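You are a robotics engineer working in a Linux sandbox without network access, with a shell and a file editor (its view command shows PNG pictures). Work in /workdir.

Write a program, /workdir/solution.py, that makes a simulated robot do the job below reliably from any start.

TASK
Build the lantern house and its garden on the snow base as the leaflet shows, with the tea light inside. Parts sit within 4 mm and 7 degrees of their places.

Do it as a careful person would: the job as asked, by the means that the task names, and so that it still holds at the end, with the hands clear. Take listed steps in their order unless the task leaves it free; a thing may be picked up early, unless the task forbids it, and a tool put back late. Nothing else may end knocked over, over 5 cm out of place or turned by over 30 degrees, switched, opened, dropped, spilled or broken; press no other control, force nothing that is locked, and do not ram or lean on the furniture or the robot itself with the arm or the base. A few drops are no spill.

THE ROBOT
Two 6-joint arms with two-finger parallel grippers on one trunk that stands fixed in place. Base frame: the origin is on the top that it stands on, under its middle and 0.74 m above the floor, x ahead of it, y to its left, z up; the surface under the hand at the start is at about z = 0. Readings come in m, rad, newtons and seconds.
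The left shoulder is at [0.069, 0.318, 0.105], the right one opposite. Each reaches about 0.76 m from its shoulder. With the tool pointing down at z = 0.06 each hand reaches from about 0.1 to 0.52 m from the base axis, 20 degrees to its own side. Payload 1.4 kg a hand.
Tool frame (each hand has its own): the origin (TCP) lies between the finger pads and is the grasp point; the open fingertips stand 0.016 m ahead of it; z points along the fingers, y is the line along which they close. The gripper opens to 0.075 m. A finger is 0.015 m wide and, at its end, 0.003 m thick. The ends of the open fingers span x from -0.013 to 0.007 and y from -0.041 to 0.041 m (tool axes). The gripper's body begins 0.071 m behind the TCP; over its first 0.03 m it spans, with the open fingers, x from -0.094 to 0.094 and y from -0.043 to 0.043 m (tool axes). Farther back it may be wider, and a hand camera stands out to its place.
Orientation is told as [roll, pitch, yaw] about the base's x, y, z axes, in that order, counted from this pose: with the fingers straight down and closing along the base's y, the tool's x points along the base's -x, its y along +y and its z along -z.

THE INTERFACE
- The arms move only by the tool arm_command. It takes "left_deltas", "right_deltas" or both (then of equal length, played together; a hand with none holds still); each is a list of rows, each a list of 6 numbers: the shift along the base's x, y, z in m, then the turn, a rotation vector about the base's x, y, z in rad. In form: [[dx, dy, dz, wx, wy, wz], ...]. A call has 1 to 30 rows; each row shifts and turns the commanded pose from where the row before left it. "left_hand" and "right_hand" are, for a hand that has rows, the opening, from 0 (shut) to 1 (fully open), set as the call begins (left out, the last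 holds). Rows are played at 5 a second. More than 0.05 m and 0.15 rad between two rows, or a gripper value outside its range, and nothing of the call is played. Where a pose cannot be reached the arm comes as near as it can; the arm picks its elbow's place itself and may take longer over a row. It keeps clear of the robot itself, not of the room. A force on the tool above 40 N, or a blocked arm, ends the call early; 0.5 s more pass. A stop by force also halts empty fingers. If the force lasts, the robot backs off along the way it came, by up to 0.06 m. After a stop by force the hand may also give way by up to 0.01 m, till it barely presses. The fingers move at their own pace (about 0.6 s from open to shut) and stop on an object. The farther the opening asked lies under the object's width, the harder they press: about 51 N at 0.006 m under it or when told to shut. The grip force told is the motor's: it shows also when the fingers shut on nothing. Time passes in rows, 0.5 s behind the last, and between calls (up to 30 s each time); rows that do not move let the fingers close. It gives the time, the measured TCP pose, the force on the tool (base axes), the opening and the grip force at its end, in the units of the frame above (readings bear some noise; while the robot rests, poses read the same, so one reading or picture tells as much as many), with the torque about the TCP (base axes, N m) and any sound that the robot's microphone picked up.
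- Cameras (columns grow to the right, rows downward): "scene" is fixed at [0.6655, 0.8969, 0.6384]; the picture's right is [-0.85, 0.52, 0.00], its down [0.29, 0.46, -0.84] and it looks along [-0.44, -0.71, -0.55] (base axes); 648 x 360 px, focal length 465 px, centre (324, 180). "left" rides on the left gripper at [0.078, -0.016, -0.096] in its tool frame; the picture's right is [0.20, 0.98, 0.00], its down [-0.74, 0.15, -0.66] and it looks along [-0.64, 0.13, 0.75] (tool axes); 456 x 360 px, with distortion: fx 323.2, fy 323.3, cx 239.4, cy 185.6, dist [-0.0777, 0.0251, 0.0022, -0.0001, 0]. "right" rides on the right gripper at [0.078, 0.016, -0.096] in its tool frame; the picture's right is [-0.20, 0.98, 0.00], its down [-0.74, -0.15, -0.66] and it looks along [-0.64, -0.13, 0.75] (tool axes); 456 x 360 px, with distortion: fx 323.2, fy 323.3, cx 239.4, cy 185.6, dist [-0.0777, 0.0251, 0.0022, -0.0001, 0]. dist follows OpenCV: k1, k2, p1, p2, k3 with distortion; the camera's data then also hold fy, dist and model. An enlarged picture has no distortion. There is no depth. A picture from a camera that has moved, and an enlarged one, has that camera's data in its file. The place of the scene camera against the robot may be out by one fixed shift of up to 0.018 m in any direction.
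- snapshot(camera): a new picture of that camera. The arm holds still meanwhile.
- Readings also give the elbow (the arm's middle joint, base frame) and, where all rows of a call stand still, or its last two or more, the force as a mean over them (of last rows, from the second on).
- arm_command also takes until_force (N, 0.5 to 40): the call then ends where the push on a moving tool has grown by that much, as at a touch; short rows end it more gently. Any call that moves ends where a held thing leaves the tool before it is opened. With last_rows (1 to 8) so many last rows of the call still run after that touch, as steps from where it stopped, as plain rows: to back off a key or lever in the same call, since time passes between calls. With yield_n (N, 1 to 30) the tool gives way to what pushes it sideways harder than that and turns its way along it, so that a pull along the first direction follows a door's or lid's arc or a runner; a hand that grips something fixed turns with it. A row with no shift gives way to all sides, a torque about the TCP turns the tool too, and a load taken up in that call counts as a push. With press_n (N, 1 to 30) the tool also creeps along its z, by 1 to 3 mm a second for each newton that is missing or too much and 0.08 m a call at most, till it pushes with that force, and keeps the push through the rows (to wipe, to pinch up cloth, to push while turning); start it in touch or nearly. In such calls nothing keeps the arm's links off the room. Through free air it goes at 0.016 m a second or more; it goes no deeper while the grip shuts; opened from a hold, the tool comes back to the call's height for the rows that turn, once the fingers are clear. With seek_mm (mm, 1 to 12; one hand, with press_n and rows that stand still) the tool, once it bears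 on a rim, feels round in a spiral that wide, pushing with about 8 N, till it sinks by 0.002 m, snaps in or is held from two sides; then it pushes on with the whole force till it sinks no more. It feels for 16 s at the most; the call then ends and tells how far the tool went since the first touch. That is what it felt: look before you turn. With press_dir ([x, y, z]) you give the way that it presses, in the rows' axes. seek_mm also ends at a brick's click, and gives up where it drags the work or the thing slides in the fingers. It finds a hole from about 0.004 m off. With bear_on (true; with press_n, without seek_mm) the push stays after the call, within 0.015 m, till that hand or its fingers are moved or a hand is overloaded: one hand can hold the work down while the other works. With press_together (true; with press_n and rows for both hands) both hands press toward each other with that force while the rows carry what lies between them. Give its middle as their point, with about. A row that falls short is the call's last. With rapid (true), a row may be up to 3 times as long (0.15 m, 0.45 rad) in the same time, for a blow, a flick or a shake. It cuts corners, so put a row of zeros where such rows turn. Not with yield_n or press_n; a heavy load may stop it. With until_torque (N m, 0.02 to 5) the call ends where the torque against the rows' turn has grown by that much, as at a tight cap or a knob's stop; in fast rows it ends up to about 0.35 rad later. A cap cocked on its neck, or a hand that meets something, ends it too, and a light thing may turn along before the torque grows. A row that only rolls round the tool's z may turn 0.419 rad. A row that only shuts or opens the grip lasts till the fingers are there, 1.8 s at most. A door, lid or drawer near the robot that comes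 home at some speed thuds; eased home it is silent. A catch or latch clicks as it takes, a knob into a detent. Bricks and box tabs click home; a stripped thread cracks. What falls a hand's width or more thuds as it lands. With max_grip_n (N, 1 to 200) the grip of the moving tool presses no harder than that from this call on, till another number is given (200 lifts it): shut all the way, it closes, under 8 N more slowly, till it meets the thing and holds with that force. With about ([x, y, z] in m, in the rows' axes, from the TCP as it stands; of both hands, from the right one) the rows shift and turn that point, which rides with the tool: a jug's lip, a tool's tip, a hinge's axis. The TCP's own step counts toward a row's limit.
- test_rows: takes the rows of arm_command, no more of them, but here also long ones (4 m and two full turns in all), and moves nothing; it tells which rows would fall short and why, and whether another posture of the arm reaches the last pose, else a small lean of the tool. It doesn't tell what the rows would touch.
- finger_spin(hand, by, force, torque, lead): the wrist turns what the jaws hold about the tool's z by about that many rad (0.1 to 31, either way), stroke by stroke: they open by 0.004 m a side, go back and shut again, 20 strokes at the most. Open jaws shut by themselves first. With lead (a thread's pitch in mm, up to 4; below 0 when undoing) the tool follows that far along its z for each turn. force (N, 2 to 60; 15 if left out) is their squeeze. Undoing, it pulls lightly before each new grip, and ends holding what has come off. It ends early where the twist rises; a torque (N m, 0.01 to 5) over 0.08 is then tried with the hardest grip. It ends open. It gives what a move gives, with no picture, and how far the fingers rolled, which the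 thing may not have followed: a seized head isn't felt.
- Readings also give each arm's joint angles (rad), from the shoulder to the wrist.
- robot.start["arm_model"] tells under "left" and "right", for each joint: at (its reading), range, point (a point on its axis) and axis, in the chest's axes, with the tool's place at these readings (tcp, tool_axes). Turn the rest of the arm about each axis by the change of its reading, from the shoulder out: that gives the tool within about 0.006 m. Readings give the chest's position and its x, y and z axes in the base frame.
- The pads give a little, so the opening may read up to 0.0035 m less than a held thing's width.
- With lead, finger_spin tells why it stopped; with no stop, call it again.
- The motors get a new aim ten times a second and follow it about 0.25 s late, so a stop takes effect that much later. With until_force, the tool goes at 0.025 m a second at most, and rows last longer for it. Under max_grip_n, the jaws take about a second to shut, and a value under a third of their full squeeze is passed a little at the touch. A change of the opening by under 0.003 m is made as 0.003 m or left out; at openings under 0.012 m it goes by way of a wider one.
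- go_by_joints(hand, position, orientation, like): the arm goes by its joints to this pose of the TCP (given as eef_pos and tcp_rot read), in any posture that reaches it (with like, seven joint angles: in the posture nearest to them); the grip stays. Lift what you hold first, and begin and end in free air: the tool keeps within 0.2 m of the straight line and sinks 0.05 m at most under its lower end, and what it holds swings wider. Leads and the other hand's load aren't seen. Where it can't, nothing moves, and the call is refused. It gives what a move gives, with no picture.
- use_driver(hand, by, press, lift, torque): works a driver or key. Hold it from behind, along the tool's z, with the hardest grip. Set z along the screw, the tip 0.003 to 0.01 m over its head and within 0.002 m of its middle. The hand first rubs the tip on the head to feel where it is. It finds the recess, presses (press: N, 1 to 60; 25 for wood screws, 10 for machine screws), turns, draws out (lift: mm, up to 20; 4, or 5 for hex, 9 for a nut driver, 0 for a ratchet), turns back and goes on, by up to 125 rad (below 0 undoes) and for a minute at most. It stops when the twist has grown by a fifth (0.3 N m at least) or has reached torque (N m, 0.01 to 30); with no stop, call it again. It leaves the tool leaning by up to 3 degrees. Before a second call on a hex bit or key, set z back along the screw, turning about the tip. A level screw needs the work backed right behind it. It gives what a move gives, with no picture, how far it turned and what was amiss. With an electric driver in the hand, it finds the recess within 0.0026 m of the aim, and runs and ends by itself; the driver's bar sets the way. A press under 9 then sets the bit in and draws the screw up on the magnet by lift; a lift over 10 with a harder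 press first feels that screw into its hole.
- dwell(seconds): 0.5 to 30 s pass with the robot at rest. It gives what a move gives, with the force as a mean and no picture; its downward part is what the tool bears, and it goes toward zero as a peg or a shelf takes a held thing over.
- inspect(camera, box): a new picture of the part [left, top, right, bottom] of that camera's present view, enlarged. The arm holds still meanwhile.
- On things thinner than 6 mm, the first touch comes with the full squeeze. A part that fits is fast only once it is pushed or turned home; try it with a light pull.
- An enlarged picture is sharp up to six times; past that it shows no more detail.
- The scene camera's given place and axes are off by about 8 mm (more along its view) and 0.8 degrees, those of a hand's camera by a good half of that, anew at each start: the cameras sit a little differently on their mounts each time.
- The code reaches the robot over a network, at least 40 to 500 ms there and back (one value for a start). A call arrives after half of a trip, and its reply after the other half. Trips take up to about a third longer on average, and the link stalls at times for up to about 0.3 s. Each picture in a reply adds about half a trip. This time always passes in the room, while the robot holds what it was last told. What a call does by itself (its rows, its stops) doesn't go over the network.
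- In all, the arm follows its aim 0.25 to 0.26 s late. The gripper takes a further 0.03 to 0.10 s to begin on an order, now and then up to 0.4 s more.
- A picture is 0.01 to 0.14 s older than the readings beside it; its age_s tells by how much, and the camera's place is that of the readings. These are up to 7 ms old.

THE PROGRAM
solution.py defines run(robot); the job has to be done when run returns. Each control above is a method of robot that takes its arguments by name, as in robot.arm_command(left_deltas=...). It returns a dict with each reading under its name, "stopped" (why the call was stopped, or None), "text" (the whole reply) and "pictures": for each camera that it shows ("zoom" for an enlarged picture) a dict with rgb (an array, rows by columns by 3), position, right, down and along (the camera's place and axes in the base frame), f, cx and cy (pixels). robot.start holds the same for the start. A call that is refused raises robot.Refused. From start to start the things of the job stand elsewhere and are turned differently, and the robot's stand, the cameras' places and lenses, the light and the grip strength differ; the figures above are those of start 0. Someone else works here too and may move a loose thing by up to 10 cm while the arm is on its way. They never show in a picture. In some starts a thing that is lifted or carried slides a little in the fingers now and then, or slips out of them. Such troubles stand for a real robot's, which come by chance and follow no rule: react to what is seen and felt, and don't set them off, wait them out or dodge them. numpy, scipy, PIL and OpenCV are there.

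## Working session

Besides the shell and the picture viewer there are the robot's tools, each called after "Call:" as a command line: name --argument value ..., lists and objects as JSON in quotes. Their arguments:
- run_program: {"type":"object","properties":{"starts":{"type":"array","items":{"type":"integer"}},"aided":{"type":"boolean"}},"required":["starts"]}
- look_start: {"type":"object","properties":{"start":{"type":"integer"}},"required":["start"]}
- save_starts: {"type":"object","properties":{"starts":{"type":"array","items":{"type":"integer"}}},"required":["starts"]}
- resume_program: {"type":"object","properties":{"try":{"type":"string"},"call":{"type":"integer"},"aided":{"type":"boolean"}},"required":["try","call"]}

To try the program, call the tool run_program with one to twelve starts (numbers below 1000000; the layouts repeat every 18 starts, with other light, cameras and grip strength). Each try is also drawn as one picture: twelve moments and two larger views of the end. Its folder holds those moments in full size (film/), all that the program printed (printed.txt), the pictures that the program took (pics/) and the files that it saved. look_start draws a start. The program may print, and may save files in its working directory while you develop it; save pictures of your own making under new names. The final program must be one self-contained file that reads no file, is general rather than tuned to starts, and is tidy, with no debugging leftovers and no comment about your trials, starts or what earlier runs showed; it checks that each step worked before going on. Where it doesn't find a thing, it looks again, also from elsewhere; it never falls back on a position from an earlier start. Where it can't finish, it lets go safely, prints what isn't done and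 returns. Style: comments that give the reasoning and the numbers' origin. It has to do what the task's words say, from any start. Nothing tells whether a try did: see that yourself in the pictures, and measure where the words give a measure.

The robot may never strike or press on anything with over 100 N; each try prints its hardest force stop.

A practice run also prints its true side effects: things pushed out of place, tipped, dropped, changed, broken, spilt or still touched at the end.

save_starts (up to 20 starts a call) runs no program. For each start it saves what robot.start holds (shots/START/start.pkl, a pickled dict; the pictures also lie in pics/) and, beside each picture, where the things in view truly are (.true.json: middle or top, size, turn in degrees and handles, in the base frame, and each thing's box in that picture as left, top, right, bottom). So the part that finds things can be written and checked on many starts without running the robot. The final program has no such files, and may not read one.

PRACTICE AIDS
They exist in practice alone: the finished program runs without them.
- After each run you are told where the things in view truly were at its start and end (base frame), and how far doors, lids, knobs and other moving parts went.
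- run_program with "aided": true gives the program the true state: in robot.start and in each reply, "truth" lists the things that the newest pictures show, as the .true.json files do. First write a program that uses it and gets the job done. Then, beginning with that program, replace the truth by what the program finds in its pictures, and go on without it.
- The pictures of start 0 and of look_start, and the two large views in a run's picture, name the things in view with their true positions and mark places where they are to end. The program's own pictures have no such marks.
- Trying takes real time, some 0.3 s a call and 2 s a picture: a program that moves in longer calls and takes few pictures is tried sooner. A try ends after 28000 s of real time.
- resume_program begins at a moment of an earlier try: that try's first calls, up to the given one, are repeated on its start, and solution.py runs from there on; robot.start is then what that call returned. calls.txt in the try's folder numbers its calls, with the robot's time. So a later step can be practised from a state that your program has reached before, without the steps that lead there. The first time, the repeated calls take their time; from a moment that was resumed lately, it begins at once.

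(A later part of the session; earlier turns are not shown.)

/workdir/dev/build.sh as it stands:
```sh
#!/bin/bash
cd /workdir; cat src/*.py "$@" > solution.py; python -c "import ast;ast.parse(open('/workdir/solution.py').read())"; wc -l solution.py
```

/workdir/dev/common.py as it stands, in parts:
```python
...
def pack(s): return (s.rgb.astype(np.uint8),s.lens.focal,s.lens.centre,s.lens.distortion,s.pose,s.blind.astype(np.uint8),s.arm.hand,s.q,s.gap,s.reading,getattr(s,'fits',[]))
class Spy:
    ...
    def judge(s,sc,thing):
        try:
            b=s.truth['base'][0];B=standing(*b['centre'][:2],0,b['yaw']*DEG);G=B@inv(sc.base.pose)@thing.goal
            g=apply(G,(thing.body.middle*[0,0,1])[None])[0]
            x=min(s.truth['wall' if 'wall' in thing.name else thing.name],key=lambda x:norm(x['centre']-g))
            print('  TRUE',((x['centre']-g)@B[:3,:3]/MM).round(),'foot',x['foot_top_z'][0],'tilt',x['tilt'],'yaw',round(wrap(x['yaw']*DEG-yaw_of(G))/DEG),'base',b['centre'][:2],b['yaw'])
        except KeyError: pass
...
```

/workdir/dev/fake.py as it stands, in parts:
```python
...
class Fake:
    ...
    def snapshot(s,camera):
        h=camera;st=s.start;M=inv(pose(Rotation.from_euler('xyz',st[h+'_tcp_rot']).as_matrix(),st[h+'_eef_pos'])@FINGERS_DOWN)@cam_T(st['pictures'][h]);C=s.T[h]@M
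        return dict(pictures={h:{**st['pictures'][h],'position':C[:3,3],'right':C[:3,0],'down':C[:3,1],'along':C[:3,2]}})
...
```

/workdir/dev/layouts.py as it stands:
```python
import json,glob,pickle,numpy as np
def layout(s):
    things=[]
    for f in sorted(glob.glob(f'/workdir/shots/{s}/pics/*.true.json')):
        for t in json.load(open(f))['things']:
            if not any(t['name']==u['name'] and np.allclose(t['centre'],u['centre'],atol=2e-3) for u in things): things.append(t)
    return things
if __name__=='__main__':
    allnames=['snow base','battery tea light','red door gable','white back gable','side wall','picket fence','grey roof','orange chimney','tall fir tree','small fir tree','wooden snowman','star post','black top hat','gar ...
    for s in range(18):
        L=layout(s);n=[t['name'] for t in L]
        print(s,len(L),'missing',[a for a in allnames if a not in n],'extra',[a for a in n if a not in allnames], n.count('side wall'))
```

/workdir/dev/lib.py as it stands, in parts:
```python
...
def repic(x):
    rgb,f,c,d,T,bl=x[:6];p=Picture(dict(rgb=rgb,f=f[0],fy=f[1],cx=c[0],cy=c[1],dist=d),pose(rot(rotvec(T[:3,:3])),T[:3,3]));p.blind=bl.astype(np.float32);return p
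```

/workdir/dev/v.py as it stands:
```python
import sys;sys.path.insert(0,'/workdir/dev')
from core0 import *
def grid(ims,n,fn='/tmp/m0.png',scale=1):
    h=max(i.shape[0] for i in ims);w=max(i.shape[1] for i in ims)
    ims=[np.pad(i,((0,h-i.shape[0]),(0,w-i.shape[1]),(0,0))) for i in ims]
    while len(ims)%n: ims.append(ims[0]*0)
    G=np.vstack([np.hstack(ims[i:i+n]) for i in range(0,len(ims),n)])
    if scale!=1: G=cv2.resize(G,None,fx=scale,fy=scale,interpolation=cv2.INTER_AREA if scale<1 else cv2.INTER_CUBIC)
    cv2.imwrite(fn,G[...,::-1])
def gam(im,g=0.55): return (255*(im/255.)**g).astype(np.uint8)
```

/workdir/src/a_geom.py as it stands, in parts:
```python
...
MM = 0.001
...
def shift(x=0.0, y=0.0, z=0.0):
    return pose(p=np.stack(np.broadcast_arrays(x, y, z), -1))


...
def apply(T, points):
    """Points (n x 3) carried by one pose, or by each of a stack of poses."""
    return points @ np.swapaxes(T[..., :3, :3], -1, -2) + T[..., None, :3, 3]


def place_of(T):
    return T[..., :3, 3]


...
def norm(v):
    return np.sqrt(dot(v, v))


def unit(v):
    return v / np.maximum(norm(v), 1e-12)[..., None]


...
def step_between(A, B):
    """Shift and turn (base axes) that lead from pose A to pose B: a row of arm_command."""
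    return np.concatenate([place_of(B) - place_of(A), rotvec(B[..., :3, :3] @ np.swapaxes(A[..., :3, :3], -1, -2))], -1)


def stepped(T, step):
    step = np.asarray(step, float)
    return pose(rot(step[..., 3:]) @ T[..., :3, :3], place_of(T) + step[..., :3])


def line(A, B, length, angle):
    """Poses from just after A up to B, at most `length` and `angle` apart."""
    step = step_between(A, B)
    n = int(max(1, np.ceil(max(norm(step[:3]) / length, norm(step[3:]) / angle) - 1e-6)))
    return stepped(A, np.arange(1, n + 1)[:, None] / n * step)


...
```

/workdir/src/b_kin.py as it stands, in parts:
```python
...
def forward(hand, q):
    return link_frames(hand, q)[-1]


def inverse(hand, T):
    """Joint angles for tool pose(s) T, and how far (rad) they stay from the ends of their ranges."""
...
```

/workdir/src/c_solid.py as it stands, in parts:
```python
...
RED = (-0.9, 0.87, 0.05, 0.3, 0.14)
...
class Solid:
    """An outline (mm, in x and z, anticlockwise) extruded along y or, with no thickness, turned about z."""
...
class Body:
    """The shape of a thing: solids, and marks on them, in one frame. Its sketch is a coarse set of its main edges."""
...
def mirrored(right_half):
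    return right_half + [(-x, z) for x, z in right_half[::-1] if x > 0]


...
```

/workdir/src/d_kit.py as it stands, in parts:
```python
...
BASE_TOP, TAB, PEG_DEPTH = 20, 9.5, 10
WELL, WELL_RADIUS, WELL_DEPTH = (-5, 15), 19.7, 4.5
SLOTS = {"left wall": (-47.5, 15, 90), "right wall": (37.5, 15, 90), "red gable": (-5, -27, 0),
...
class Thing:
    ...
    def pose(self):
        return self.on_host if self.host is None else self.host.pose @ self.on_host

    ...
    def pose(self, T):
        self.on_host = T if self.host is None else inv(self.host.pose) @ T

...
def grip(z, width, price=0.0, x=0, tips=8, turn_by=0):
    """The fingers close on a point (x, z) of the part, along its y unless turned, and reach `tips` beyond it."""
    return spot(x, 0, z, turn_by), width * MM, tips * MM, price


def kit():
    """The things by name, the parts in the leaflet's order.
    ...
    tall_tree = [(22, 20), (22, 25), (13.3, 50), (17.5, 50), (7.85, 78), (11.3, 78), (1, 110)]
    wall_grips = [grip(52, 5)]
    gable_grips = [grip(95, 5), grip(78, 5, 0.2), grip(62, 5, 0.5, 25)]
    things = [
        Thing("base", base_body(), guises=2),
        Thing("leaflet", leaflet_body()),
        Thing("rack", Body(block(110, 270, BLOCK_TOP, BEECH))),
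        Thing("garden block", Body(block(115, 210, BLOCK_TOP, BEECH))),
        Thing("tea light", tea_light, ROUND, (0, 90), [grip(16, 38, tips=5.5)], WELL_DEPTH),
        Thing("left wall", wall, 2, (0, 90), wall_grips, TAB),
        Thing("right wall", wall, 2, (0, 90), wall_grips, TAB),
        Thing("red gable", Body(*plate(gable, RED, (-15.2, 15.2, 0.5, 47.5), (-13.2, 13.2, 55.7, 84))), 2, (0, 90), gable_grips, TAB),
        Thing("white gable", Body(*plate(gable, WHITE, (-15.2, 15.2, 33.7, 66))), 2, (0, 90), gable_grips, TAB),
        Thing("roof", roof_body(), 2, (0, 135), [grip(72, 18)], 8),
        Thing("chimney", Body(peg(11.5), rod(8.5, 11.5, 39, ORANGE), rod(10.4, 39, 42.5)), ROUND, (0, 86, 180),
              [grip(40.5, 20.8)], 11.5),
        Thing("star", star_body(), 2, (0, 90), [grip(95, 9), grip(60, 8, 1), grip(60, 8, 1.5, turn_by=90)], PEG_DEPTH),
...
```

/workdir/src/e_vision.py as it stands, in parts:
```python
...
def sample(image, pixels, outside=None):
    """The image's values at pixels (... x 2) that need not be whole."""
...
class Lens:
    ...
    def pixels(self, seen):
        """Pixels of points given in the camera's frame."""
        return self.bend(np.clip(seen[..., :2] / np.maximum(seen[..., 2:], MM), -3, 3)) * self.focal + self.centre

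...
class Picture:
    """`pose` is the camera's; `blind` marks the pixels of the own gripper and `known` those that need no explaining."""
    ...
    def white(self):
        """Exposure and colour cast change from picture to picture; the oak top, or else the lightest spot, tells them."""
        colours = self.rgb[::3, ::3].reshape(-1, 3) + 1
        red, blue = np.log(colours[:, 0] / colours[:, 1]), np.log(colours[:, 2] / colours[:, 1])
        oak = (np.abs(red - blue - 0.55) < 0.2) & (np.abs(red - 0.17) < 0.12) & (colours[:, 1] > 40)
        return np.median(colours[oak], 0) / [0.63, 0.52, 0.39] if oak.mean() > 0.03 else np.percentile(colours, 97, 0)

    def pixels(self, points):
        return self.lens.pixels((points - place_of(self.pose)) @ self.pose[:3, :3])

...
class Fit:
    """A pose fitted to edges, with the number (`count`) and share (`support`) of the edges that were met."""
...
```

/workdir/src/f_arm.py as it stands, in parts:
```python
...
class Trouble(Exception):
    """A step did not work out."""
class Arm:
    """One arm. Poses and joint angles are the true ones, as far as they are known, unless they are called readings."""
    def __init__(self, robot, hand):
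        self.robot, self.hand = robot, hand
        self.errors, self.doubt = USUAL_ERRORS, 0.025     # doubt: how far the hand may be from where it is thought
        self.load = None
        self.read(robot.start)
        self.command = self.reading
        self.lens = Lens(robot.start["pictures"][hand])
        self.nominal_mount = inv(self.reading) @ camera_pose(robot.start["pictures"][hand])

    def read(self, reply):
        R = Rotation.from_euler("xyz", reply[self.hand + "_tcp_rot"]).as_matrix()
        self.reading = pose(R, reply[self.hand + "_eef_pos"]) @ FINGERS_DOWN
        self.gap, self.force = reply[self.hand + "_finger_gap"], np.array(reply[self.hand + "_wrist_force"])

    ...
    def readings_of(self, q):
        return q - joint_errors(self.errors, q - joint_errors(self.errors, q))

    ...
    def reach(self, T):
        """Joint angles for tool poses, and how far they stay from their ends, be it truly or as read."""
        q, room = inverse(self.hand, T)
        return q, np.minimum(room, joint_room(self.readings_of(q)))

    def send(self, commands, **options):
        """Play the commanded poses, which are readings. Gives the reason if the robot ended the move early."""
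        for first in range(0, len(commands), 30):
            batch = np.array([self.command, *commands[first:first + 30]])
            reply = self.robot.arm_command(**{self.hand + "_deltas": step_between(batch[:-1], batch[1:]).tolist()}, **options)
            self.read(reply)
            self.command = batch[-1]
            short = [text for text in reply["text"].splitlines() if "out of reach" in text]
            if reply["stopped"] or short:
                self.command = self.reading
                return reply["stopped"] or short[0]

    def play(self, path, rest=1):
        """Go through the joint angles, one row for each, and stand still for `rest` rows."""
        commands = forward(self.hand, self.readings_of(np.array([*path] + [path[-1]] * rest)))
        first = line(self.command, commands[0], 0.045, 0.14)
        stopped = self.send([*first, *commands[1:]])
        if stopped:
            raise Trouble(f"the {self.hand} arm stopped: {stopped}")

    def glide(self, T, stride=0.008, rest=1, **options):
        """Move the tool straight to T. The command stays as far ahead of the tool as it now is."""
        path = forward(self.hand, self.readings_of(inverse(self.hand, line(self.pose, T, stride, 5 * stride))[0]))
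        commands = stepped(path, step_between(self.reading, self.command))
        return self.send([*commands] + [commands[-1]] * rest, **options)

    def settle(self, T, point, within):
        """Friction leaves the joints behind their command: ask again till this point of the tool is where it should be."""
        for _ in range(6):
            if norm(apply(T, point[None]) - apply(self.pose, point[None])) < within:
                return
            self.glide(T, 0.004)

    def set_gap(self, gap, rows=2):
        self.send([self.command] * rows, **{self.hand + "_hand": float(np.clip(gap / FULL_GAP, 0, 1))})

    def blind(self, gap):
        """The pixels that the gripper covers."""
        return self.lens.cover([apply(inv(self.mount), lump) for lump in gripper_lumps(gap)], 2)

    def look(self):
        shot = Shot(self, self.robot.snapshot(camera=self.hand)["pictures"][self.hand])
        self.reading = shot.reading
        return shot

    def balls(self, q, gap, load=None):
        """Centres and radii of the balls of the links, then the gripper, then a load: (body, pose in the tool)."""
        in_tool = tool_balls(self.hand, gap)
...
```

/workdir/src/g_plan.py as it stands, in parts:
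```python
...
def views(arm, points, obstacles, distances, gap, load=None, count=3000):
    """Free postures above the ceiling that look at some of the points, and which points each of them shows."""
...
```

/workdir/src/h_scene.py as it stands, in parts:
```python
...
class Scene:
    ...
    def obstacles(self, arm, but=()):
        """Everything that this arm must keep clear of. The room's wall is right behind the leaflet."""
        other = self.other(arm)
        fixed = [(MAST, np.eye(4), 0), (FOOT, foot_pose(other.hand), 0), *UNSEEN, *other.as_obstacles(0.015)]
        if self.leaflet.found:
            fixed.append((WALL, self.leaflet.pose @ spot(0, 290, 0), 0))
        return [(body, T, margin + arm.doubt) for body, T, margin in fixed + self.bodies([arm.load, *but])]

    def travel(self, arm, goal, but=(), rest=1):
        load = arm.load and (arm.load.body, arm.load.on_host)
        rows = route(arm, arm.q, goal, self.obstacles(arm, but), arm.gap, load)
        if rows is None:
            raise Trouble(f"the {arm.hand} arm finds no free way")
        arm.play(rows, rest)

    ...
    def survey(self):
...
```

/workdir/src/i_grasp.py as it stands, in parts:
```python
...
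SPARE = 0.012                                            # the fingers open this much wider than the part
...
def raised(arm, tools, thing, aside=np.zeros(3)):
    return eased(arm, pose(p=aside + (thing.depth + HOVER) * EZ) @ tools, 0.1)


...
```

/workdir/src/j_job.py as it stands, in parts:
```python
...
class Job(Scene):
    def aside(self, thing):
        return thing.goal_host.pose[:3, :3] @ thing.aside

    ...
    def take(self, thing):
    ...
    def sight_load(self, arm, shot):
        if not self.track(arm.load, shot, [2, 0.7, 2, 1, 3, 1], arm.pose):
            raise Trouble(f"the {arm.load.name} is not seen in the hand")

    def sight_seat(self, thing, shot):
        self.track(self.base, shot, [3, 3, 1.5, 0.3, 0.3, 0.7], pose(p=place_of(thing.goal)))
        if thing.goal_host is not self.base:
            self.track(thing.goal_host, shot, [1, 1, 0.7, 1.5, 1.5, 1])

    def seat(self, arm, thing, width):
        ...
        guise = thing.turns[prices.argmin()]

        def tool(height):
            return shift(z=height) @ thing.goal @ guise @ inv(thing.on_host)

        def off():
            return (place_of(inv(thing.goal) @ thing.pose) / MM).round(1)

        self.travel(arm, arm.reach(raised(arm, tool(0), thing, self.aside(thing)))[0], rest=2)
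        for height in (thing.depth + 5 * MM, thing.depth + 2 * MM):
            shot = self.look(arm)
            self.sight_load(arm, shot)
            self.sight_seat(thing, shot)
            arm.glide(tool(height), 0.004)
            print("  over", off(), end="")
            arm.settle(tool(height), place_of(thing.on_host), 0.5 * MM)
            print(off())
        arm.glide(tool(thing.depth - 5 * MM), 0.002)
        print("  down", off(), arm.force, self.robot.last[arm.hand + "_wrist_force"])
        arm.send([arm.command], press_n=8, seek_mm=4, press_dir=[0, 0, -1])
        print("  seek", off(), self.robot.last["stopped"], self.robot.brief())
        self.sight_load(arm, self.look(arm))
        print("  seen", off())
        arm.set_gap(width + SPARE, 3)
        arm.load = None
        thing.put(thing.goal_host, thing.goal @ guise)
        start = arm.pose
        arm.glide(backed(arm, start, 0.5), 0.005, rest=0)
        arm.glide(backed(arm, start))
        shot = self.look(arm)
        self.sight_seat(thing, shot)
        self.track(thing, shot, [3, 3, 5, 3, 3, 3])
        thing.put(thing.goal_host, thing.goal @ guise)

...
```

```bash
cd /workdir && python - <<'E'
import re
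p='src/f_arm.py';s=open(p).read()
a=s.index('    def play(self, path');b=s.index('    def set_gap')
s=s[:a]+'''    def play(self, path, rest=1):
        """Go through the joint angles, one row for each, and stand still for `rest` rows."""
        commands = forward(self.hand, self.readings_of(np.array([*path] + [path[-1]] * rest)))
        self.trim = np.zeros(6)
        self.send([*line(self.command, commands[0], 0.045, 0.14), *commands[1:]])

    def aim(self, T):
        """The reading at which the tool has pose T."""
        return forward(self.hand, self.readings_of(inverse(self.hand, T)[0]))

    def glide(self, T, stride=0.008, rest=1):
        commands = line(self.command, stepped(self.aim(T), self.trim), stride, 5 * stride)
        self.send([*commands] + [commands[-1]] * rest)

    def rock(self, T, point, angles=(20, 17, 14, 11, 8, 6, 4, 2, 0, 0)):
        """Rock the tool less and less (mrad) about one of its points, till it has pose T.

        Friction holds each joint up to 6 mrad short of its command. Rocking keeps all of them moving, and leaves them
        about in the middle of that band."""
        phases = 2.4 * np.arange(len(angles))
        turns = np.array(angles)[:, None] / 1000 * np.stack([np.cos(phases), np.sin(phases), 0.6 * np.cos(1.3 * phases)], 1)
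        pivot = stepped(self.aim(T), self.trim) @ pose(p=point)
        self.send(stepped(pivot, np.c_[0 * turns, turns]) @ pose(p=-point))

    def settle(self, T, point, within):
        """Ask again, allowing for what is missing, till this point of the tool is where it should be."""
        for _ in range(5):
            self.rock(T, point)
            miss = apply(T, point[None])[0] - apply(self.pose, point[None])[0]
            print("    settle", (miss / MM).round(1), (step_between(self.pose, T)[3:] * 1000).round())
            if norm(miss * [1, 1, 0.6]) < within:
                return
            self.trim += 0.6 * step_between(self.reading, self.aim(T))

'''+s[b:]
s=s.replace('''        """Play the commanded poses, which are readings. Gives the reason if the robot ended the move early."""''','''        """Play the commanded poses, which are readings."""''')
s=s.replace('''                return reply["stopped"] or short[0]''','''                raise Trouble(f"the {self.hand} arm stopped: {reply['stopped'] or short[0]}")''')
s=s.replace("        self.command = self.reading\n        self.lens","        self.command, self.trim = self.reading, np.zeros(6)\n        self.lens")
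open(p,'w').write(s)
p='src/d_kit.py';s=open(p).read();s=s.replace("(-5, 15), 19.7, 4.5","(-5, 15), 19.7, 7");s=s.replace("[grip(16, 38, tips=5.5)]","[grip(16, 38, tips=5)]");open(p,'w').write(s)
E
cat >> dev/common.py <<'E'
import base64,zlib
def state_of(sc):
    name=lambda h:None if h is None else getattr(h,'name',None) or h.hand
    arms=[{k:(v.__dict__ if k=='lens' else name(v) if k=='load' else v) for k,v in a.__dict__.items() if k!='robot'} for a in sc.arms]
    things={k:(name(t.host),t.on_host) for k,t in sc.things.items()}
    return copy.deepcopy(dict(arms=arms,things=things,parking=[sc.parking[a] for a in sc.arms],n=sc.robot.n,truth=sc.robot.truth,extra={k:v for k,v in sc.__dict__.items() if k in('notes',)}))
def restore(cls,robot,d):
    sc=cls.__new__(cls);sc.robot=robot;sc.things=kit();sc.base,sc.leaflet=sc.things['base'],sc.things['leaflet'];sc.shots,sc.sightings,sc.arms=[],[],[]
    for x in d['arms']:
        a=Arm.__new__(Arm);a.__dict__.update(x);a.robot=robot;a.lens=Lens.__new__(Lens);a.lens.__dict__.update(x['lens']);a.load=x['load'] and sc.things[x['load']];sc.arms.append(a)
    by={**sc.things,**{a.hand:a for a in sc.arms},None:None}
    for k,(h,T) in d['things'].items(): sc.things[k].host,sc.things[k].on_host=by[h],T
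    sc.parking=dict(zip(sc.arms,d['parking']));robot.n=d['n'];robot.truth=d['truth'];sc.__dict__.update(d['extra'])
    return sc
MARKS={}
def mark(sc,label):
    MARKS[label]=state_of(sc);print('# mark',label,sc.robot.n)
def unblob(b): return pickle.loads(zlib.decompress(base64.b64decode(b)))
def harness(robot,body):
    robot=Spy(robot);t=time.process_time()
    if 'BLOB' in globals(): sc=restore(Job,robot,unblob(BLOB))
    else: sc=Job(robot);sc.robot=robot
    n0=robot.n
    try: body(sc)
    except Trouble as e: print('TROUBLE',e)
    except Exception: print(traceback.format_exc()[-700:])
    print('cpu',round(time.process_time()-t),'calls',robot.n,'pics',len(sc.shots))
    pickle.dump(([pack(s) for s in sc.shots],[('none',{},{})]*n0+robot.log,{k:t.pose for k,t in sc.things.items() if t.found},[(a.errors,a.nominal_mount) for a in sc.arms]),open('out.pkl','wb'))
    pickle.dump(MARKS,open('marks.pkl','wb'))
E
cat > dev/blob.py <<'E'
# blob.py run label -> /tmp/blob.py ; prints the call number
import sys,pickle,zlib,base64
d=pickle.load(open(f'/workdir/runs/{sys.argv[1]}/marks.pkl','rb'))[sys.argv[2]]
open('/tmp/blob.py','w').write('BLOB=%r\n'%base64.b64encode(zlib.compress(pickle.dumps(d))).decode());print('call',d['n'])
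E
python - <<'E'
p='/workdir/src/j_job.py';s=open(p).read()
a=s.index('        self.travel(arm, arm.reach(raised(arm, tool(0)');b=s.index('        arm.set_gap(width + SPARE, 3)')
s=s[:a]+'''        self.travel(arm, arm.reach(raised(arm, tool(0), thing, self.aside(thing)))[0], rest=2)
        shot = self.look(arm)
        self.sight_load(arm, shot)
        self.sight_seat(thing, shot)
        arm.glide(tool(thing.depth + 6 * MM), 0.004)
        shot = self.look(arm)
        self.sight_load(arm, shot)
        self.sight_seat(thing, shot)
        mark(self, "over " + thing.name)
        if thing.name != "tea light":
            raise Trouble("enough")
        arm.settle(tool(thing.depth + 4 * MM), place_of(thing.on_host), 0.5 * MM)
        arm.glide(tool(thing.depth - 4 * MM), 0.002)
        print("  down", off(), arm.force)
        arm.rock(tool(-3 * MM), place_of(thing.on_host))
        print("  rocked", off(), arm.force)
        arm.glide(arm.pose)
'''+s[b:]
open(p,'w').write(s)
E
cat > dev/e9.py <<'E'
def body(sc):
    sc.survey();mark(sc,'surveyed')
    t=sc.things['tea light'];arm,width=sc.take(t);sc.seat(arm,t,width);sc.robot.judge(sc,t);mark(sc,'done tea light')
    t=sc.things['left wall'];arm,width=sc.take(t)
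    sc.seat(arm,t,width)
def run(robot): harness(robot,body)
E
dev/build.sh dev/common.py dev/e9.py
```

```text
1677 solution.py
```

Call:
run_program --starts '[1]' --aided true

```text
start 1: the program ran to its end; ended at 328 s after 105 calls; force stops 0; side effects: lh side0 is still touched; picture: runs/018_start1/film.png
truly, at the start (base frame, m): snow base middle [0.281, -0.147, 0.01], turned -85.0 degrees; battery tea light middle [0.246, -0.409, 0.019], turned 32.0 degrees; red door gable middle [0.338, 0.096, 0.066], turned -90.0 degrees; white back gable middle [0.393, 0.097, 0.066], turned -90.0 degrees; side wall middle [0.228, 0.096, 0.043], turned -90.0 degrees; side wall middle [0.283, 0.096, 0.043], turned -90.0 degrees; picket fence middle [0.173, 0.095, 0.029], turned -90.0 degrees; grey roof middle [0.455, -0.2, 0.04], turned 87.0 degrees; orange chimney middle [0.102, -0.104, 0.021], turned -180.0 degrees; tall fir tree middle [0.471, -0.489, 0.055], turned -111.0 degrees; small fir tree middle [0.2, -0.343, 0.038], turned 96.0 degrees; wooden snowman middle [0.292, -0.555, 0.038], turned -66.0 degrees; star post middle [0.422, -0.41, 0.063], turned -84.0 degrees; black top hat middle [0.188, -0.495, 0.009], turned 141.0 degrees; wall block middle [0.288, 0.096, 0.008], turned -90.0 degrees; garden block middle [0.419, -0.376, 0.008], turned -84.0 degrees
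truly, at the end (base frame, m): snow base middle [0.281, -0.147, 0.01], turned -85.0 degrees; battery tea light middle [0.295, -0.14, 0.032], turned 42.0 degrees; red door gable middle [0.338, 0.096, 0.066], turned -90.0 degrees; white back gable middle [0.393, 0.097, 0.066], turned -90.0 degrees; side wall middle [0.287, -0.097, 0.06], turned -175.0 degrees; side wall middle [0.283, 0.096, 0.043], turned -90.0 degrees; picket fence middle [0.173, 0.095, 0.029], turned -90.0 degrees; grey roof middle [0.455, -0.2, 0.04], turned 87.0 degrees; orange chimney middle [0.102, -0.104, 0.021], turned -180.0 degrees; tall fir tree middle [0.471, -0.489, 0.055], turned -111.0 degrees; small fir tree middle [0.2, -0.343, 0.038], turned 96.0 degrees; wooden snowman middle [0.292, -0.555, 0.038], turned -66.0 degrees; star post middle [0.422, -0.41, 0.063], turned -84.0 degrees; black top hat middle [0.188, -0.495, 0.009], turned 141.0 degrees; wall block middle [0.288, 0.096, 0.008], turned -90.0 degrees; garden block middle [0.419, -0.376, 0.008], turned -84.0 degrees
find rack 0.2 0.25 [-0.002 -0.001  0.002]
find garden block 0.22 0.32 [-0.001 -0.002  0.003]
find roof 0.31 0.43 [ 0.001  0.001 -0.   ]
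find tall tree 0.14 0.32 [ 0.001 -0.002 -0.   ]
find small tree 0.21 0.34 [-0.001  0.001  0.001]
find tea light 0.28 0.46 [-0.002  0.002  0.001]
find snowman 0.16 0.17 [-0.    -0.004 -0.004]
find chimney 0.15 0.3 [-0.003 -0.002 -0.003]
find hat 0.25 0.44 [-0.001 -0.002 -0.   ]
# mark surveyed 59
  plan right 2.6 (0, 0)
   track tea light 0.96 120 [ 0.7 -0.6 -1.3] [-0.3 -0.1  1. ]
  plan right 2.6 (0, 0)
   track tea light 0.85 105 [1.  0.8 1.1] [ 0.3 -0.3  0.5]
    settle [-0.7 -0.6  1.2] [ 2.  2. -3.]
    settle [ 0.3 -0.8  0.6] [-1. -3. -1.]
    settle [0.2 0.1 0.1] [-2. -4. -1.]
  at grip [ 0.1 -0.   0.  -0.2  0.1 -0. ]
  gap 35.9 38.0
   track tea light 0.58 53 [0.8 0.2 0. ] [-0.2  0.2 -0. ]
   track tea light 0.8 74 [ 0.1  0.2 -0.4] [-0.3  0.   0. ]
   track base 0.97 291 [-1.6  0.1 -1.4] [0.  0.3 0. ]
   track tea light 0.78 72 [-0.  0. -0.] [ 0.   0.1 -0. ]
   track base 0.96 288 [ 0.1 -0.7 -0. ] [-0.   0.1 -0.1]
# mark over tea light 77
    settle [ 0.  -1.   2.1] [ 0. -4.  1.]
    settle [-0.  -0.3 -0.4] [ 3.  2. -1.]
  down [-1.6  0.7  5.1] [ 0.2 -0.1  1.5]
  rocked [-0.7  0.8 -1.4] [-0.6  0.4  1.7]
   track base 0.96 347 [-0.3 -0.1  0.3] [-0.1  0.   0.1]
   track tea light 0.89 83 [ 0.4  0.8 -1.8] [ 0.8 -0.4 -0.1]
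  TRUE [-1. -0.  0.] foot 0.013 tilt 0 yaw 127 base [0.281, -0.147] -85.0
# mark done tea light 86
  plan right 1.1 (0, -15)
   track left wall 0.7 144 [-2.2  1.6  0.5] [-0.8  0.   0.2]
  plan right 1.1 (0, -15)
   track left wall 0.61 110 [ 0.9  0.4 -1.2] [ 2.4 -0.6  0.2]
    settle [0.3 0.1 3.3] [ 6. -2. -1.]
    settle [ 0.2 -1.1  1.3] [-1. -0.  2.]
    settle [ 1.2 -0.2 -0. ] [ 1. -2. -1.]
    settle [-0.3 -0.1 -1.2] [-1.  4.  1.]
  at grip [-0.4 -0.2 -1.1  0.2 -0.1 -0. ]
  gap 4.1 5.0
   track left wall 0.71 80 [-0.   0.4  0.7] [ 2.  -1.1 -0. ]
   track left wall 0.72 83 [ 0.6  0.2 -0.4] [-0.1 -0.7  0.6]
   track base 0.94 267 [ 2.  -0.4 -0.1] [ 0.1 -0.1 -0.1]
   track left wall 0.71 82 [ 0.3  0.1 -0. ] [-0.  -0.3  0.2]
   track base 0.94 292 [0.1 0.2 0.3] [ 0.  -0.1  0. ]
# mark over left wall 105
TROUBLE enough
cpu 67 calls 105 pics 35
```

```bash
cd /workdir; grep -v '^find' runs/018_start1/printed.txt | head -60
```

```text
# mark surveyed 59
  plan right 2.6 (0, 0)
   track tea light 0.96 120 [ 0.7 -0.6 -1.3] [-0.3 -0.1  1. ]
  plan right 2.6 (0, 0)
   track tea light 0.85 105 [1.  0.8 1.1] [ 0.3 -0.3  0.5]
    settle [-0.7 -0.6  1.2] [ 2.  2. -3.]
    settle [ 0.3 -0.8  0.6] [-1. -3. -1.]
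    settle [0.2 0.1 0.1] [-2. -4. -1.]
  at grip [ 0.1 -0.   0.  -0.2  0.1 -0. ]
  gap 35.9 38.0
   track tea light 0.58 53 [0.8 0.2 0. ] [-0.2  0.2 -0. ]
   track tea light 0.8 74 [ 0.1  0.2 -0.4] [-0.3  0.   0. ]
   track base 0.97 291 [-1.6  0.1 -1.4] [0.  0.3 0. ]
   track tea light 0.78 72 [-0.  0. -0.] [ 0.   0.1 -0. ]
   track base 0.96 288 [ 0.1 -0.7 -0. ] [-0.   0.1 -0.1]
# mark over tea light 77
    settle [ 0.  -1.   2.1] [ 0. -4.  1.]
    settle [-0.  -0.3 -0.4] [ 3.  2. -1.]
  down [-1.6  0.7  5.1] [ 0.2 -0.1  1.5]
  rocked [-0.7  0.8 -1.4] [-0.6  0.4  1.7]
   track base 0.96 347 [-0.3 -0.1  0.3] [-0.1  0.   0.1]
   track tea light 0.89 83 [ 0.4  0.8 -1.8] [ 0.8 -0.4 -0.1]
  TRUE [-1. -0.  0.] foot 0.013 tilt 0 yaw 127 base [0.281, -0.147] -85.0
# mark done tea light 86
  plan right 1.1 (0, -15)
   track left wall 0.7 144 [-2.2  1.6  0.5] [-0.8  0.   0.2]
  plan right 1.1 (0, -15)
   track left wall 0.61 110 [ 0.9  0.4 -1.2] [ 2.4 -0.6  0.2]
    settle [0.3 0.1 3.3] [ 6. -2. -1.]
    settle [ 0.2 -1.1  1.3] [-1. -0.  2.]
    settle [ 1.2 -0.2 -0. ] [ 1. -2. -1.]
    settle [-0.3 -0.1 -1.2] [-1.  4.  1.]
  at grip [-0.4 -0.2 -1.1  0.2 -0.1 -0. ]
  gap 4.1 5.0
   track left wall 0.71 80 [-0.   0.4  0.7] [ 2.  -1.1 -0. ]
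   track left wall 0.72 83 [ 0.6  0.2 -0.4] [-0.1 -0.7  0.6]
   track base 0.94 267 [ 2.  -0.4 -0.1] [ 0.1 -0.1 -0.1]
   track left wall 0.71 82 [ 0.3  0.1 -0. ] [-0.  -0.3  0.2]
   track base 0.94 292 [0.1 0.2 0.3] [ 0.  -0.1  0. ]
# mark over left wall 105
TROUBLE enough
cpu 67 calls 105 pics 35
```

```bash
cd /workdir && python dev/blob.py 018_start1 'over left wall' && cat > dev/e9.py <<'E'
def zoom(sc,arm,point,half):
    p=Picture.__new__(Picture);p.lens,p.pose=arm.lens,arm.pose@arm.mount
    u,v=p.pixels(point[None])[0]
    d=sc.robot.inspect(camera=arm.hand,box=[int(u-half),int(v-half*.79),int(u+half),int(v+half*.79)])['pictures']['zoom']
    print({k:(np.shape(v) if k=='rgb' else v) for k,v in d.items()});return d
def body(sc):
    t=sc.things['left wall'];L,R=sc.arms;foot=place_of(t.pose)
    zoom(sc,R,foot,60)
    pts=apply(t.pose,np.array([[x,0,z] for x in(-.03,0,.03) for z in(-.01,0.01)]))
    q,shown=views(L,pts,sc.obstacles(L,[t]),(0.2,0.33),L.gap,count=30000)
    eyes=place_of(forward('left',q)@L.mount);d=unit(eyes-foot)
    price=2*d[:,2]-np.abs(d@t.pose[:3,1])-3*shown.mean(1)+norm(eyes-foot)
    k=np.argsort(price)[:3];print(d[k],shown[k].mean(1))
    sc.travel(L,q[k[0]],rest=2);sc.look(L)
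    zoom(sc,L,foot,50)
    sc.robot.snapshot(camera='scene')
def run(robot): harness(robot,body)
E
dev/build.sh dev/common.py /tmp/blob.py dev/e9.py
```

```text
call 105
1689 solution.py
```

Call:
resume_program --try "018_start1" --call 105 --aided true

```text
start 1: the program ran to its end; ended at 337 s after 5 calls; force stops 0; side effects: lh side0 is still touched; picture: runs/019_start1/film.png
truly, at the start (base frame, m): snow base middle [0.281, -0.147, 0.01], turned -85.0 degrees; battery tea light middle [0.246, -0.409, 0.019], turned 32.0 degrees; red door gable middle [0.338, 0.096, 0.066], turned -90.0 degrees; white back gable middle [0.393, 0.097, 0.066], turned -90.0 degrees; side wall middle [0.228, 0.096, 0.043], turned -90.0 degrees; side wall middle [0.283, 0.096, 0.043], turned -90.0 degrees; picket fence middle [0.173, 0.095, 0.029], turned -90.0 degrees; grey roof middle [0.455, -0.2, 0.04], turned 87.0 degrees; orange chimney middle [0.102, -0.104, 0.021], turned -180.0 degrees; tall fir tree middle [0.471, -0.489, 0.055], turned -111.0 degrees; small fir tree middle [0.2, -0.343, 0.038], turned 96.0 degrees; wooden snowman middle [0.292, -0.555, 0.038], turned -66.0 degrees; star post middle [0.422, -0.41, 0.063], turned -84.0 degrees; black top hat middle [0.188, -0.495, 0.009], turned 141.0 degrees; wall block middle [0.288, 0.096, 0.008], turned -90.0 degrees; garden block middle [0.419, -0.376, 0.008], turned -84.0 degrees
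truly, at the end (base frame, m): snow base middle [0.281, -0.147, 0.01], turned -85.0 degrees; battery tea light middle [0.295, -0.14, 0.032], turned 42.0 degrees; red door gable middle [0.338, 0.096, 0.066], turned -90.0 degrees; white back gable middle [0.393, 0.097, 0.066], turned -90.0 degrees; side wall middle [0.287, -0.097, 0.06], turned -175.0 degrees; side wall middle [0.283, 0.096, 0.043], turned -90.0 degrees; picket fence middle [0.173, 0.095, 0.029], turned -90.0 degrees; grey roof middle [0.455, -0.2, 0.04], turned 87.0 degrees; orange chimney middle [0.102, -0.104, 0.021], turned -180.0 degrees; small fir tree middle [0.2, -0.343, 0.038], turned 96.0 degrees; wooden snowman middle [0.292, -0.555, 0.038], turned -66.0 degrees; black top hat middle [0.188, -0.495, 0.009], turned 141.0 degrees; wall block middle [0.288, 0.096, 0.008], turned -90.0 degrees; garden block middle [0.419, -0.376, 0.008], turned -84.0 degrees; lantern house leaflet middle [0.646, -0.16, 0.133], turned -90.0 degrees
{'position': array([ 0.1929, -0.0873,  0.1619]), 'right': array([0.1738, 0.9801, 0.0965]), 'down': array([ 0.5987, -0.183 ,  0.7798]), 'along': array([ 0.7819, -0.0777, -0.6185]), 'f': 1195.5, 'cx': 263.4, 'cy': 472.7, 'age_s': 0.04, 'rgb': (360, 456, 3)}
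[[-0.246   0.7784  0.5776]
 [-0.2785  0.7551  0.5935]
 [-0.4318  0.6639  0.6106]] [1. 1. 1.]
{'position': array([0.207 , 0.158 , 0.2196]), 'right': array([ 0.4197,  0.6613, -0.6217]), 'down': array([0.7198, 0.1748, 0.6718]), 'along': array([ 0.553 , -0.7295, -0.4026]), 'f': 1410.1, 'cx': 287.8, 'cy': 718.0, 'age_s': 0.036, 'rgb': (360, 456, 3)}
cpu 0 calls 110 pics 1
```

```bash
cd /workdir/dev; ls ../runs/019_start1/pics; python - <<'E'
from lib import *
fs=sorted(glob.glob('/workdir/runs/019_start1/pics/*.png'))[-4:]
ims=[cv2.imread(f)[...,::-1] for f in fs]
grid([cv2.resize(gam(i,0.7),(684,540),interpolation=cv2.INTER_CUBIC) for i in ims],2)
E
```

```text
136_right.json
136_right.png
137_zoom.json
137_zoom.png
140_left.json
140_left.png
141_zoom.json
141_zoom.png
142_scene.json
142_scene.png
```

View /tmp/m0.png

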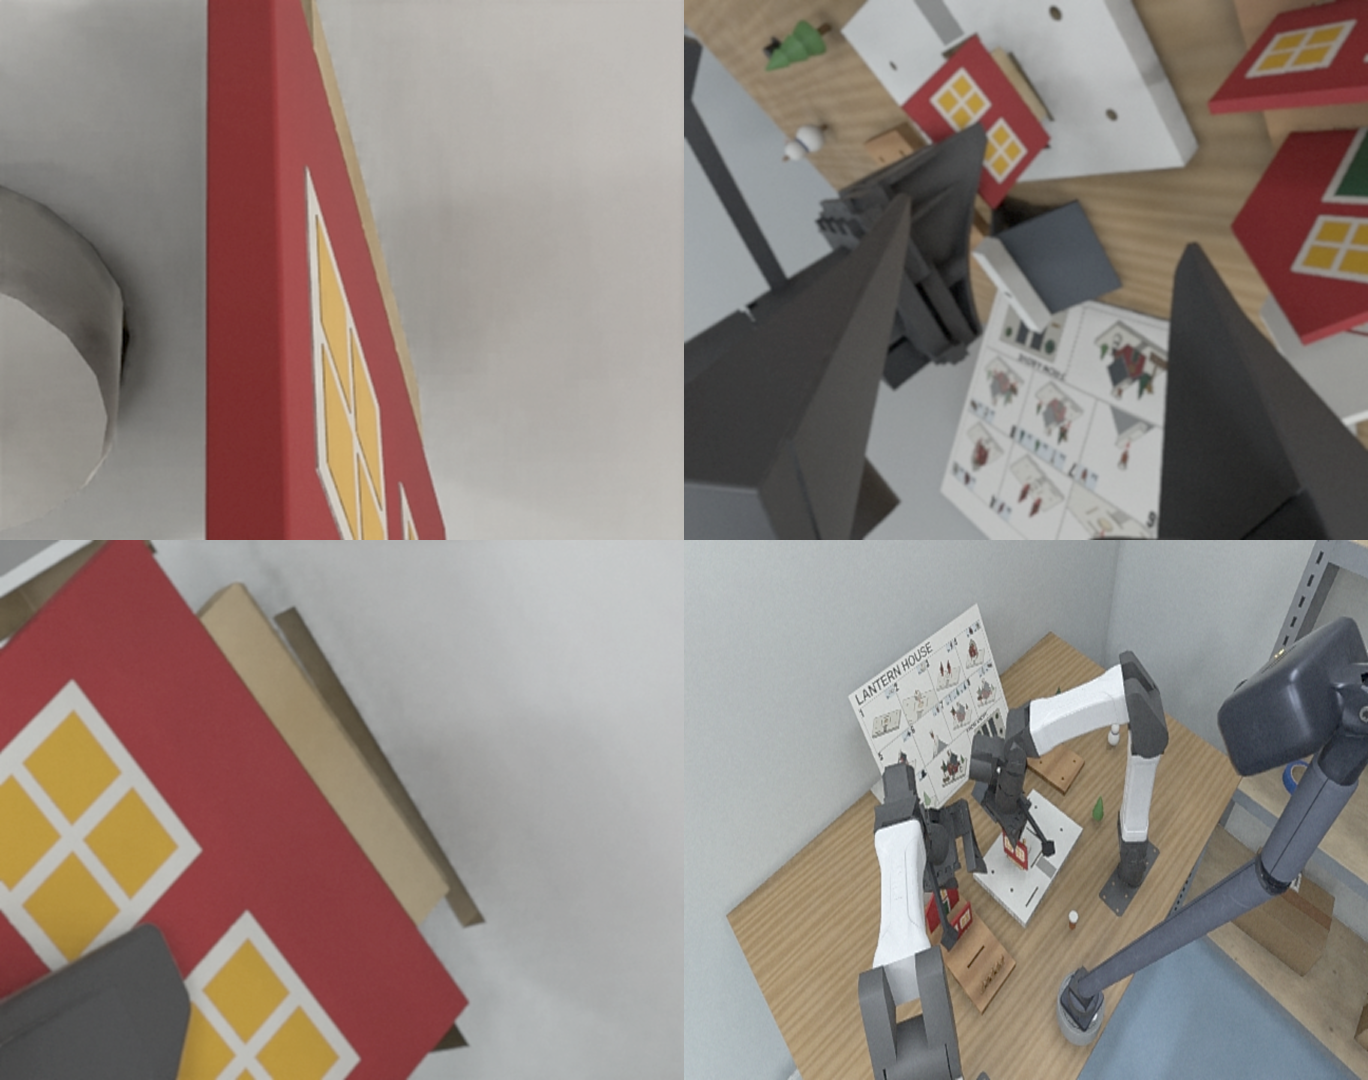

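```bash
cd /workdir && cat > dev/e9.py <<'E'
def zoom(sc,arm,point,half):
    p=Picture.__new__(Picture);p.lens,p.pose=arm.lens,arm.pose@arm.mount
    u,v=p.pixels(point[None])[0]
    return sc.robot.inspect(camera=arm.hand,box=[int(u-half),int(v-half*.79),int(u+half),int(v+half*.79)])['pictures']['zoom']
def body(sc):
    t=sc.things['left wall'];L,R=sc.arms
    R.glide(shift(z=0.03)@R.pose);R.glide(stepped(R.pose,[0,0.02,0.02,0.7,0,0]),rest=2)
    foot=place_of(t.pose)
    pts=apply(t.pose,np.array([[x,0,z] for x in(-.03,0,.03) for z in(-.01,0.01)]))
    q,shown=views(L,pts,sc.obstacles(L,[t]),(0.15,0.25),L.gap,count=60000)
    eyes=place_of(forward('left',q)@L.mount);d=unit(eyes-foot)
    price=-2*np.abs(d@t.pose[:3,1])-3*shown.mean(1)+3*norm(eyes-foot)
    k=np.argsort(price)[:3];print(d[k]@t.pose[:3,:3],shown[k].mean(1))
    sc.travel(L,q[k[0]],rest=2);sc.look(L)
    Z=[zoom(sc,L,apply(t.pose,np.array([[x,0,0.003]]))[0],h) for x,h in((0,62),(-.022,38),(.022,38))]
    pickle.dump((Z,t.pose,L.pose@L.mount),open('z.pkl','wb'))
def run(robot): harness(robot,body)
E
dev/build.sh dev/common.py /tmp/blob.py dev/e9.py
```

```text
1689 solution.py
```

Call:
resume_program --try "018_start1" --call 105 --aided true

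```text
start 1: the program ran to its end; ended at 344 s after 7 calls; force stops 0; side effects: lh side0 is still touched; picture: runs/020_start1/film.png
truly, at the start (base frame, m): snow base middle [0.281, -0.147, 0.01], turned -85.0 degrees; battery tea light middle [0.246, -0.409, 0.019], turned 32.0 degrees; red door gable middle [0.338, 0.096, 0.066], turned -90.0 degrees; white back gable middle [0.393, 0.097, 0.066], turned -90.0 degrees; side wall middle [0.228, 0.096, 0.043], turned -90.0 degrees; side wall middle [0.283, 0.096, 0.043], turned -90.0 degrees; picket fence middle [0.173, 0.095, 0.029], turned -90.0 degrees; grey roof middle [0.455, -0.2, 0.04], turned 87.0 degrees; orange chimney middle [0.102, -0.104, 0.021], turned -180.0 degrees; tall fir tree middle [0.471, -0.489, 0.055], turned -111.0 degrees; small fir tree middle [0.2, -0.343, 0.038], turned 96.0 degrees; wooden snowman middle [0.292, -0.555, 0.038], turned -66.0 degrees; star post middle [0.422, -0.41, 0.063], turned -84.0 degrees; black top hat middle [0.188, -0.495, 0.009], turned 141.0 degrees; wall block middle [0.288, 0.096, 0.008], turned -90.0 degrees; garden block middle [0.419, -0.376, 0.008], turned -84.0 degrees
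truly, at the end (base frame, m): snow base middle [0.281, -0.147, 0.01], turned -85.0 degrees; battery tea light middle [0.295, -0.14, 0.032], turned 42.0 degrees; red door gable middle [0.338, 0.096, 0.066], turned -90.0 degrees; white back gable middle [0.393, 0.097, 0.066], turned -90.0 degrees; side wall middle [0.282, -0.063, 0.106], turned -173.0 degrees; side wall middle [0.283, 0.096, 0.043], turned -90.0 degrees; picket fence middle [0.173, 0.095, 0.029], turned -90.0 degrees; grey roof middle [0.455, -0.2, 0.04], turned 87.0 degrees; orange chimney middle [0.102, -0.104, 0.021], turned -180.0 degrees; tall fir tree middle [0.471, -0.489, 0.055], turned -111.0 degrees; small fir tree middle [0.2, -0.343, 0.038], turned 96.0 degrees; wooden snowman middle [0.292, -0.555, 0.038], turned -66.0 degrees; star post middle [0.422, -0.41, 0.063], turned -84.0 degrees; black top hat middle [0.188, -0.495, 0.009], turned 141.0 degrees; wall block middle [0.288, 0.096, 0.008], turned -90.0 degrees; garden block middle [0.419, -0.376, 0.008], turned -84.0 degrees
[[ 0.0089 -0.9893  0.1458]
 [-0.0442 -0.9761  0.2129]
 [-0.1258 -0.9544  0.2706]] [1. 1. 1.]
cpu 0 calls 112 pics 1
```

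```bash
cd /workdir/dev; python - <<'E'
from lib import *
fs=sorted(glob.glob('/workdir/runs/020_start1/pics/*.png'))[-4:]
ims=[cv2.imread(f)[...,::-1] for f in fs]
grid([cv2.resize(gam(i,0.7),(684,540),interpolation=cv2.INTER_CUBIC) for i in ims],2)
E
```

```text
(no output)
```

View /tmp/m0.png

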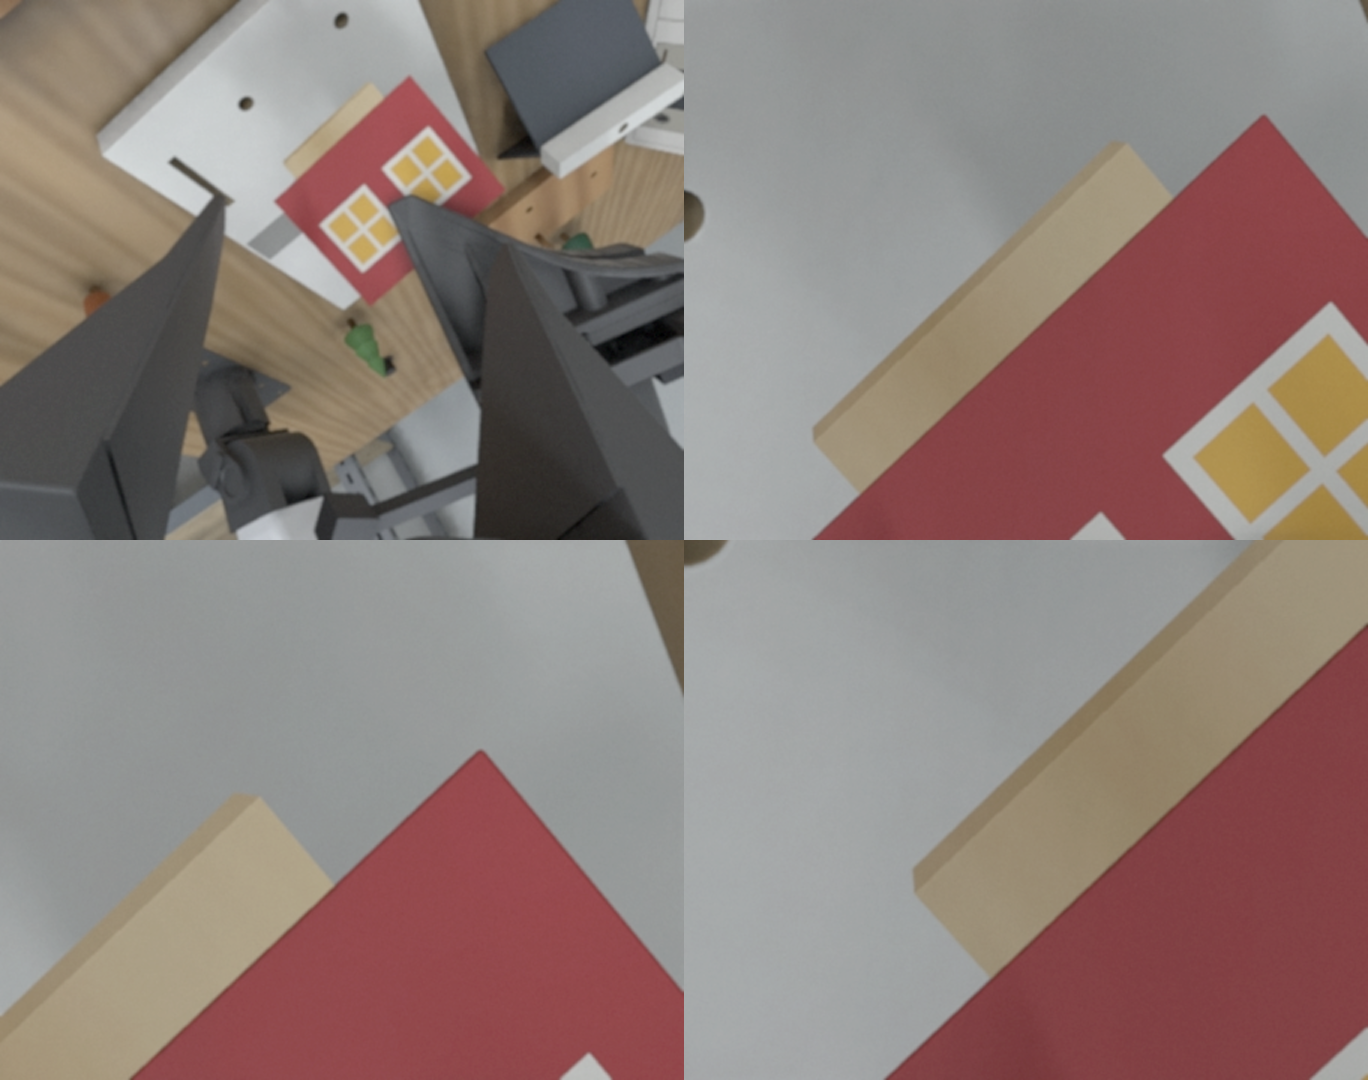

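```bash
cd /workdir/dev && python - <<'E'
from lib import *
Z,T,C=pickle.load(open('/workdir/runs/020_start1/z.pkl','rb'))
shots,log,P,E=pickle.load(open('/workdir/runs/020_start1/out.pkl','rb'))
p=repic(shots[0]);print('tab tone',p.tones[78:84,222:228].mean((0,1)), 'red',p.tones[100:104,240:244].mean((0,1)))
# rectify zooms onto the plate's face using a fit
K=kit();pics=[]
body=Body(Solid(mirrored([(39,TAB),(39,62.5+TAB)]),5,RED),*K['left wall'].body.pieces[1:])
for z in Z:
    q=Picture(z,C);w=p.white();logs=np.log(q.rgb/w+0.06).astype(np.float32);q.tones=np.dstack([logs.mean(-1),logs[...,0]-logs[...,1],logs[...,2]-logs[...,1]]);pics.append(q)
f=Fit(body,T,[p],[0.005]*3+[0.05]*3,reaches=(10,6,4,3,2));print(f.support)
f=Fit(body,f.pose,pics,[0.003]*3+[0.02]*3,reaches=(16,10,6,4,3,2));print(f.support)
ims=[]
for q,x0 in zip(pics[1:],(-42,12)):
    x,z=np.meshgrid(np.arange(x0,x0+30,0.05),np.arange(16,-4,-0.05))
    im=gam(sample(q.rgb,q.pixels(apply(f.pose,np.stack([x,0*x-2.5,z],-1).reshape(-1,3)*MM)).reshape(x.shape+(2,))),0.7).copy()
    im[::20,::4]=0;im[::4,::20]=0;im[::100,:]=(0,0,255);im[:,::100]=(0,0,255);ims.append(im)
grid(ims,2)
E
```

```text
tab tone [-0.226   0.1271 -0.231 ] red [-0.7999  0.8573  0.0487]
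0.8154506437768241
0.890625
```

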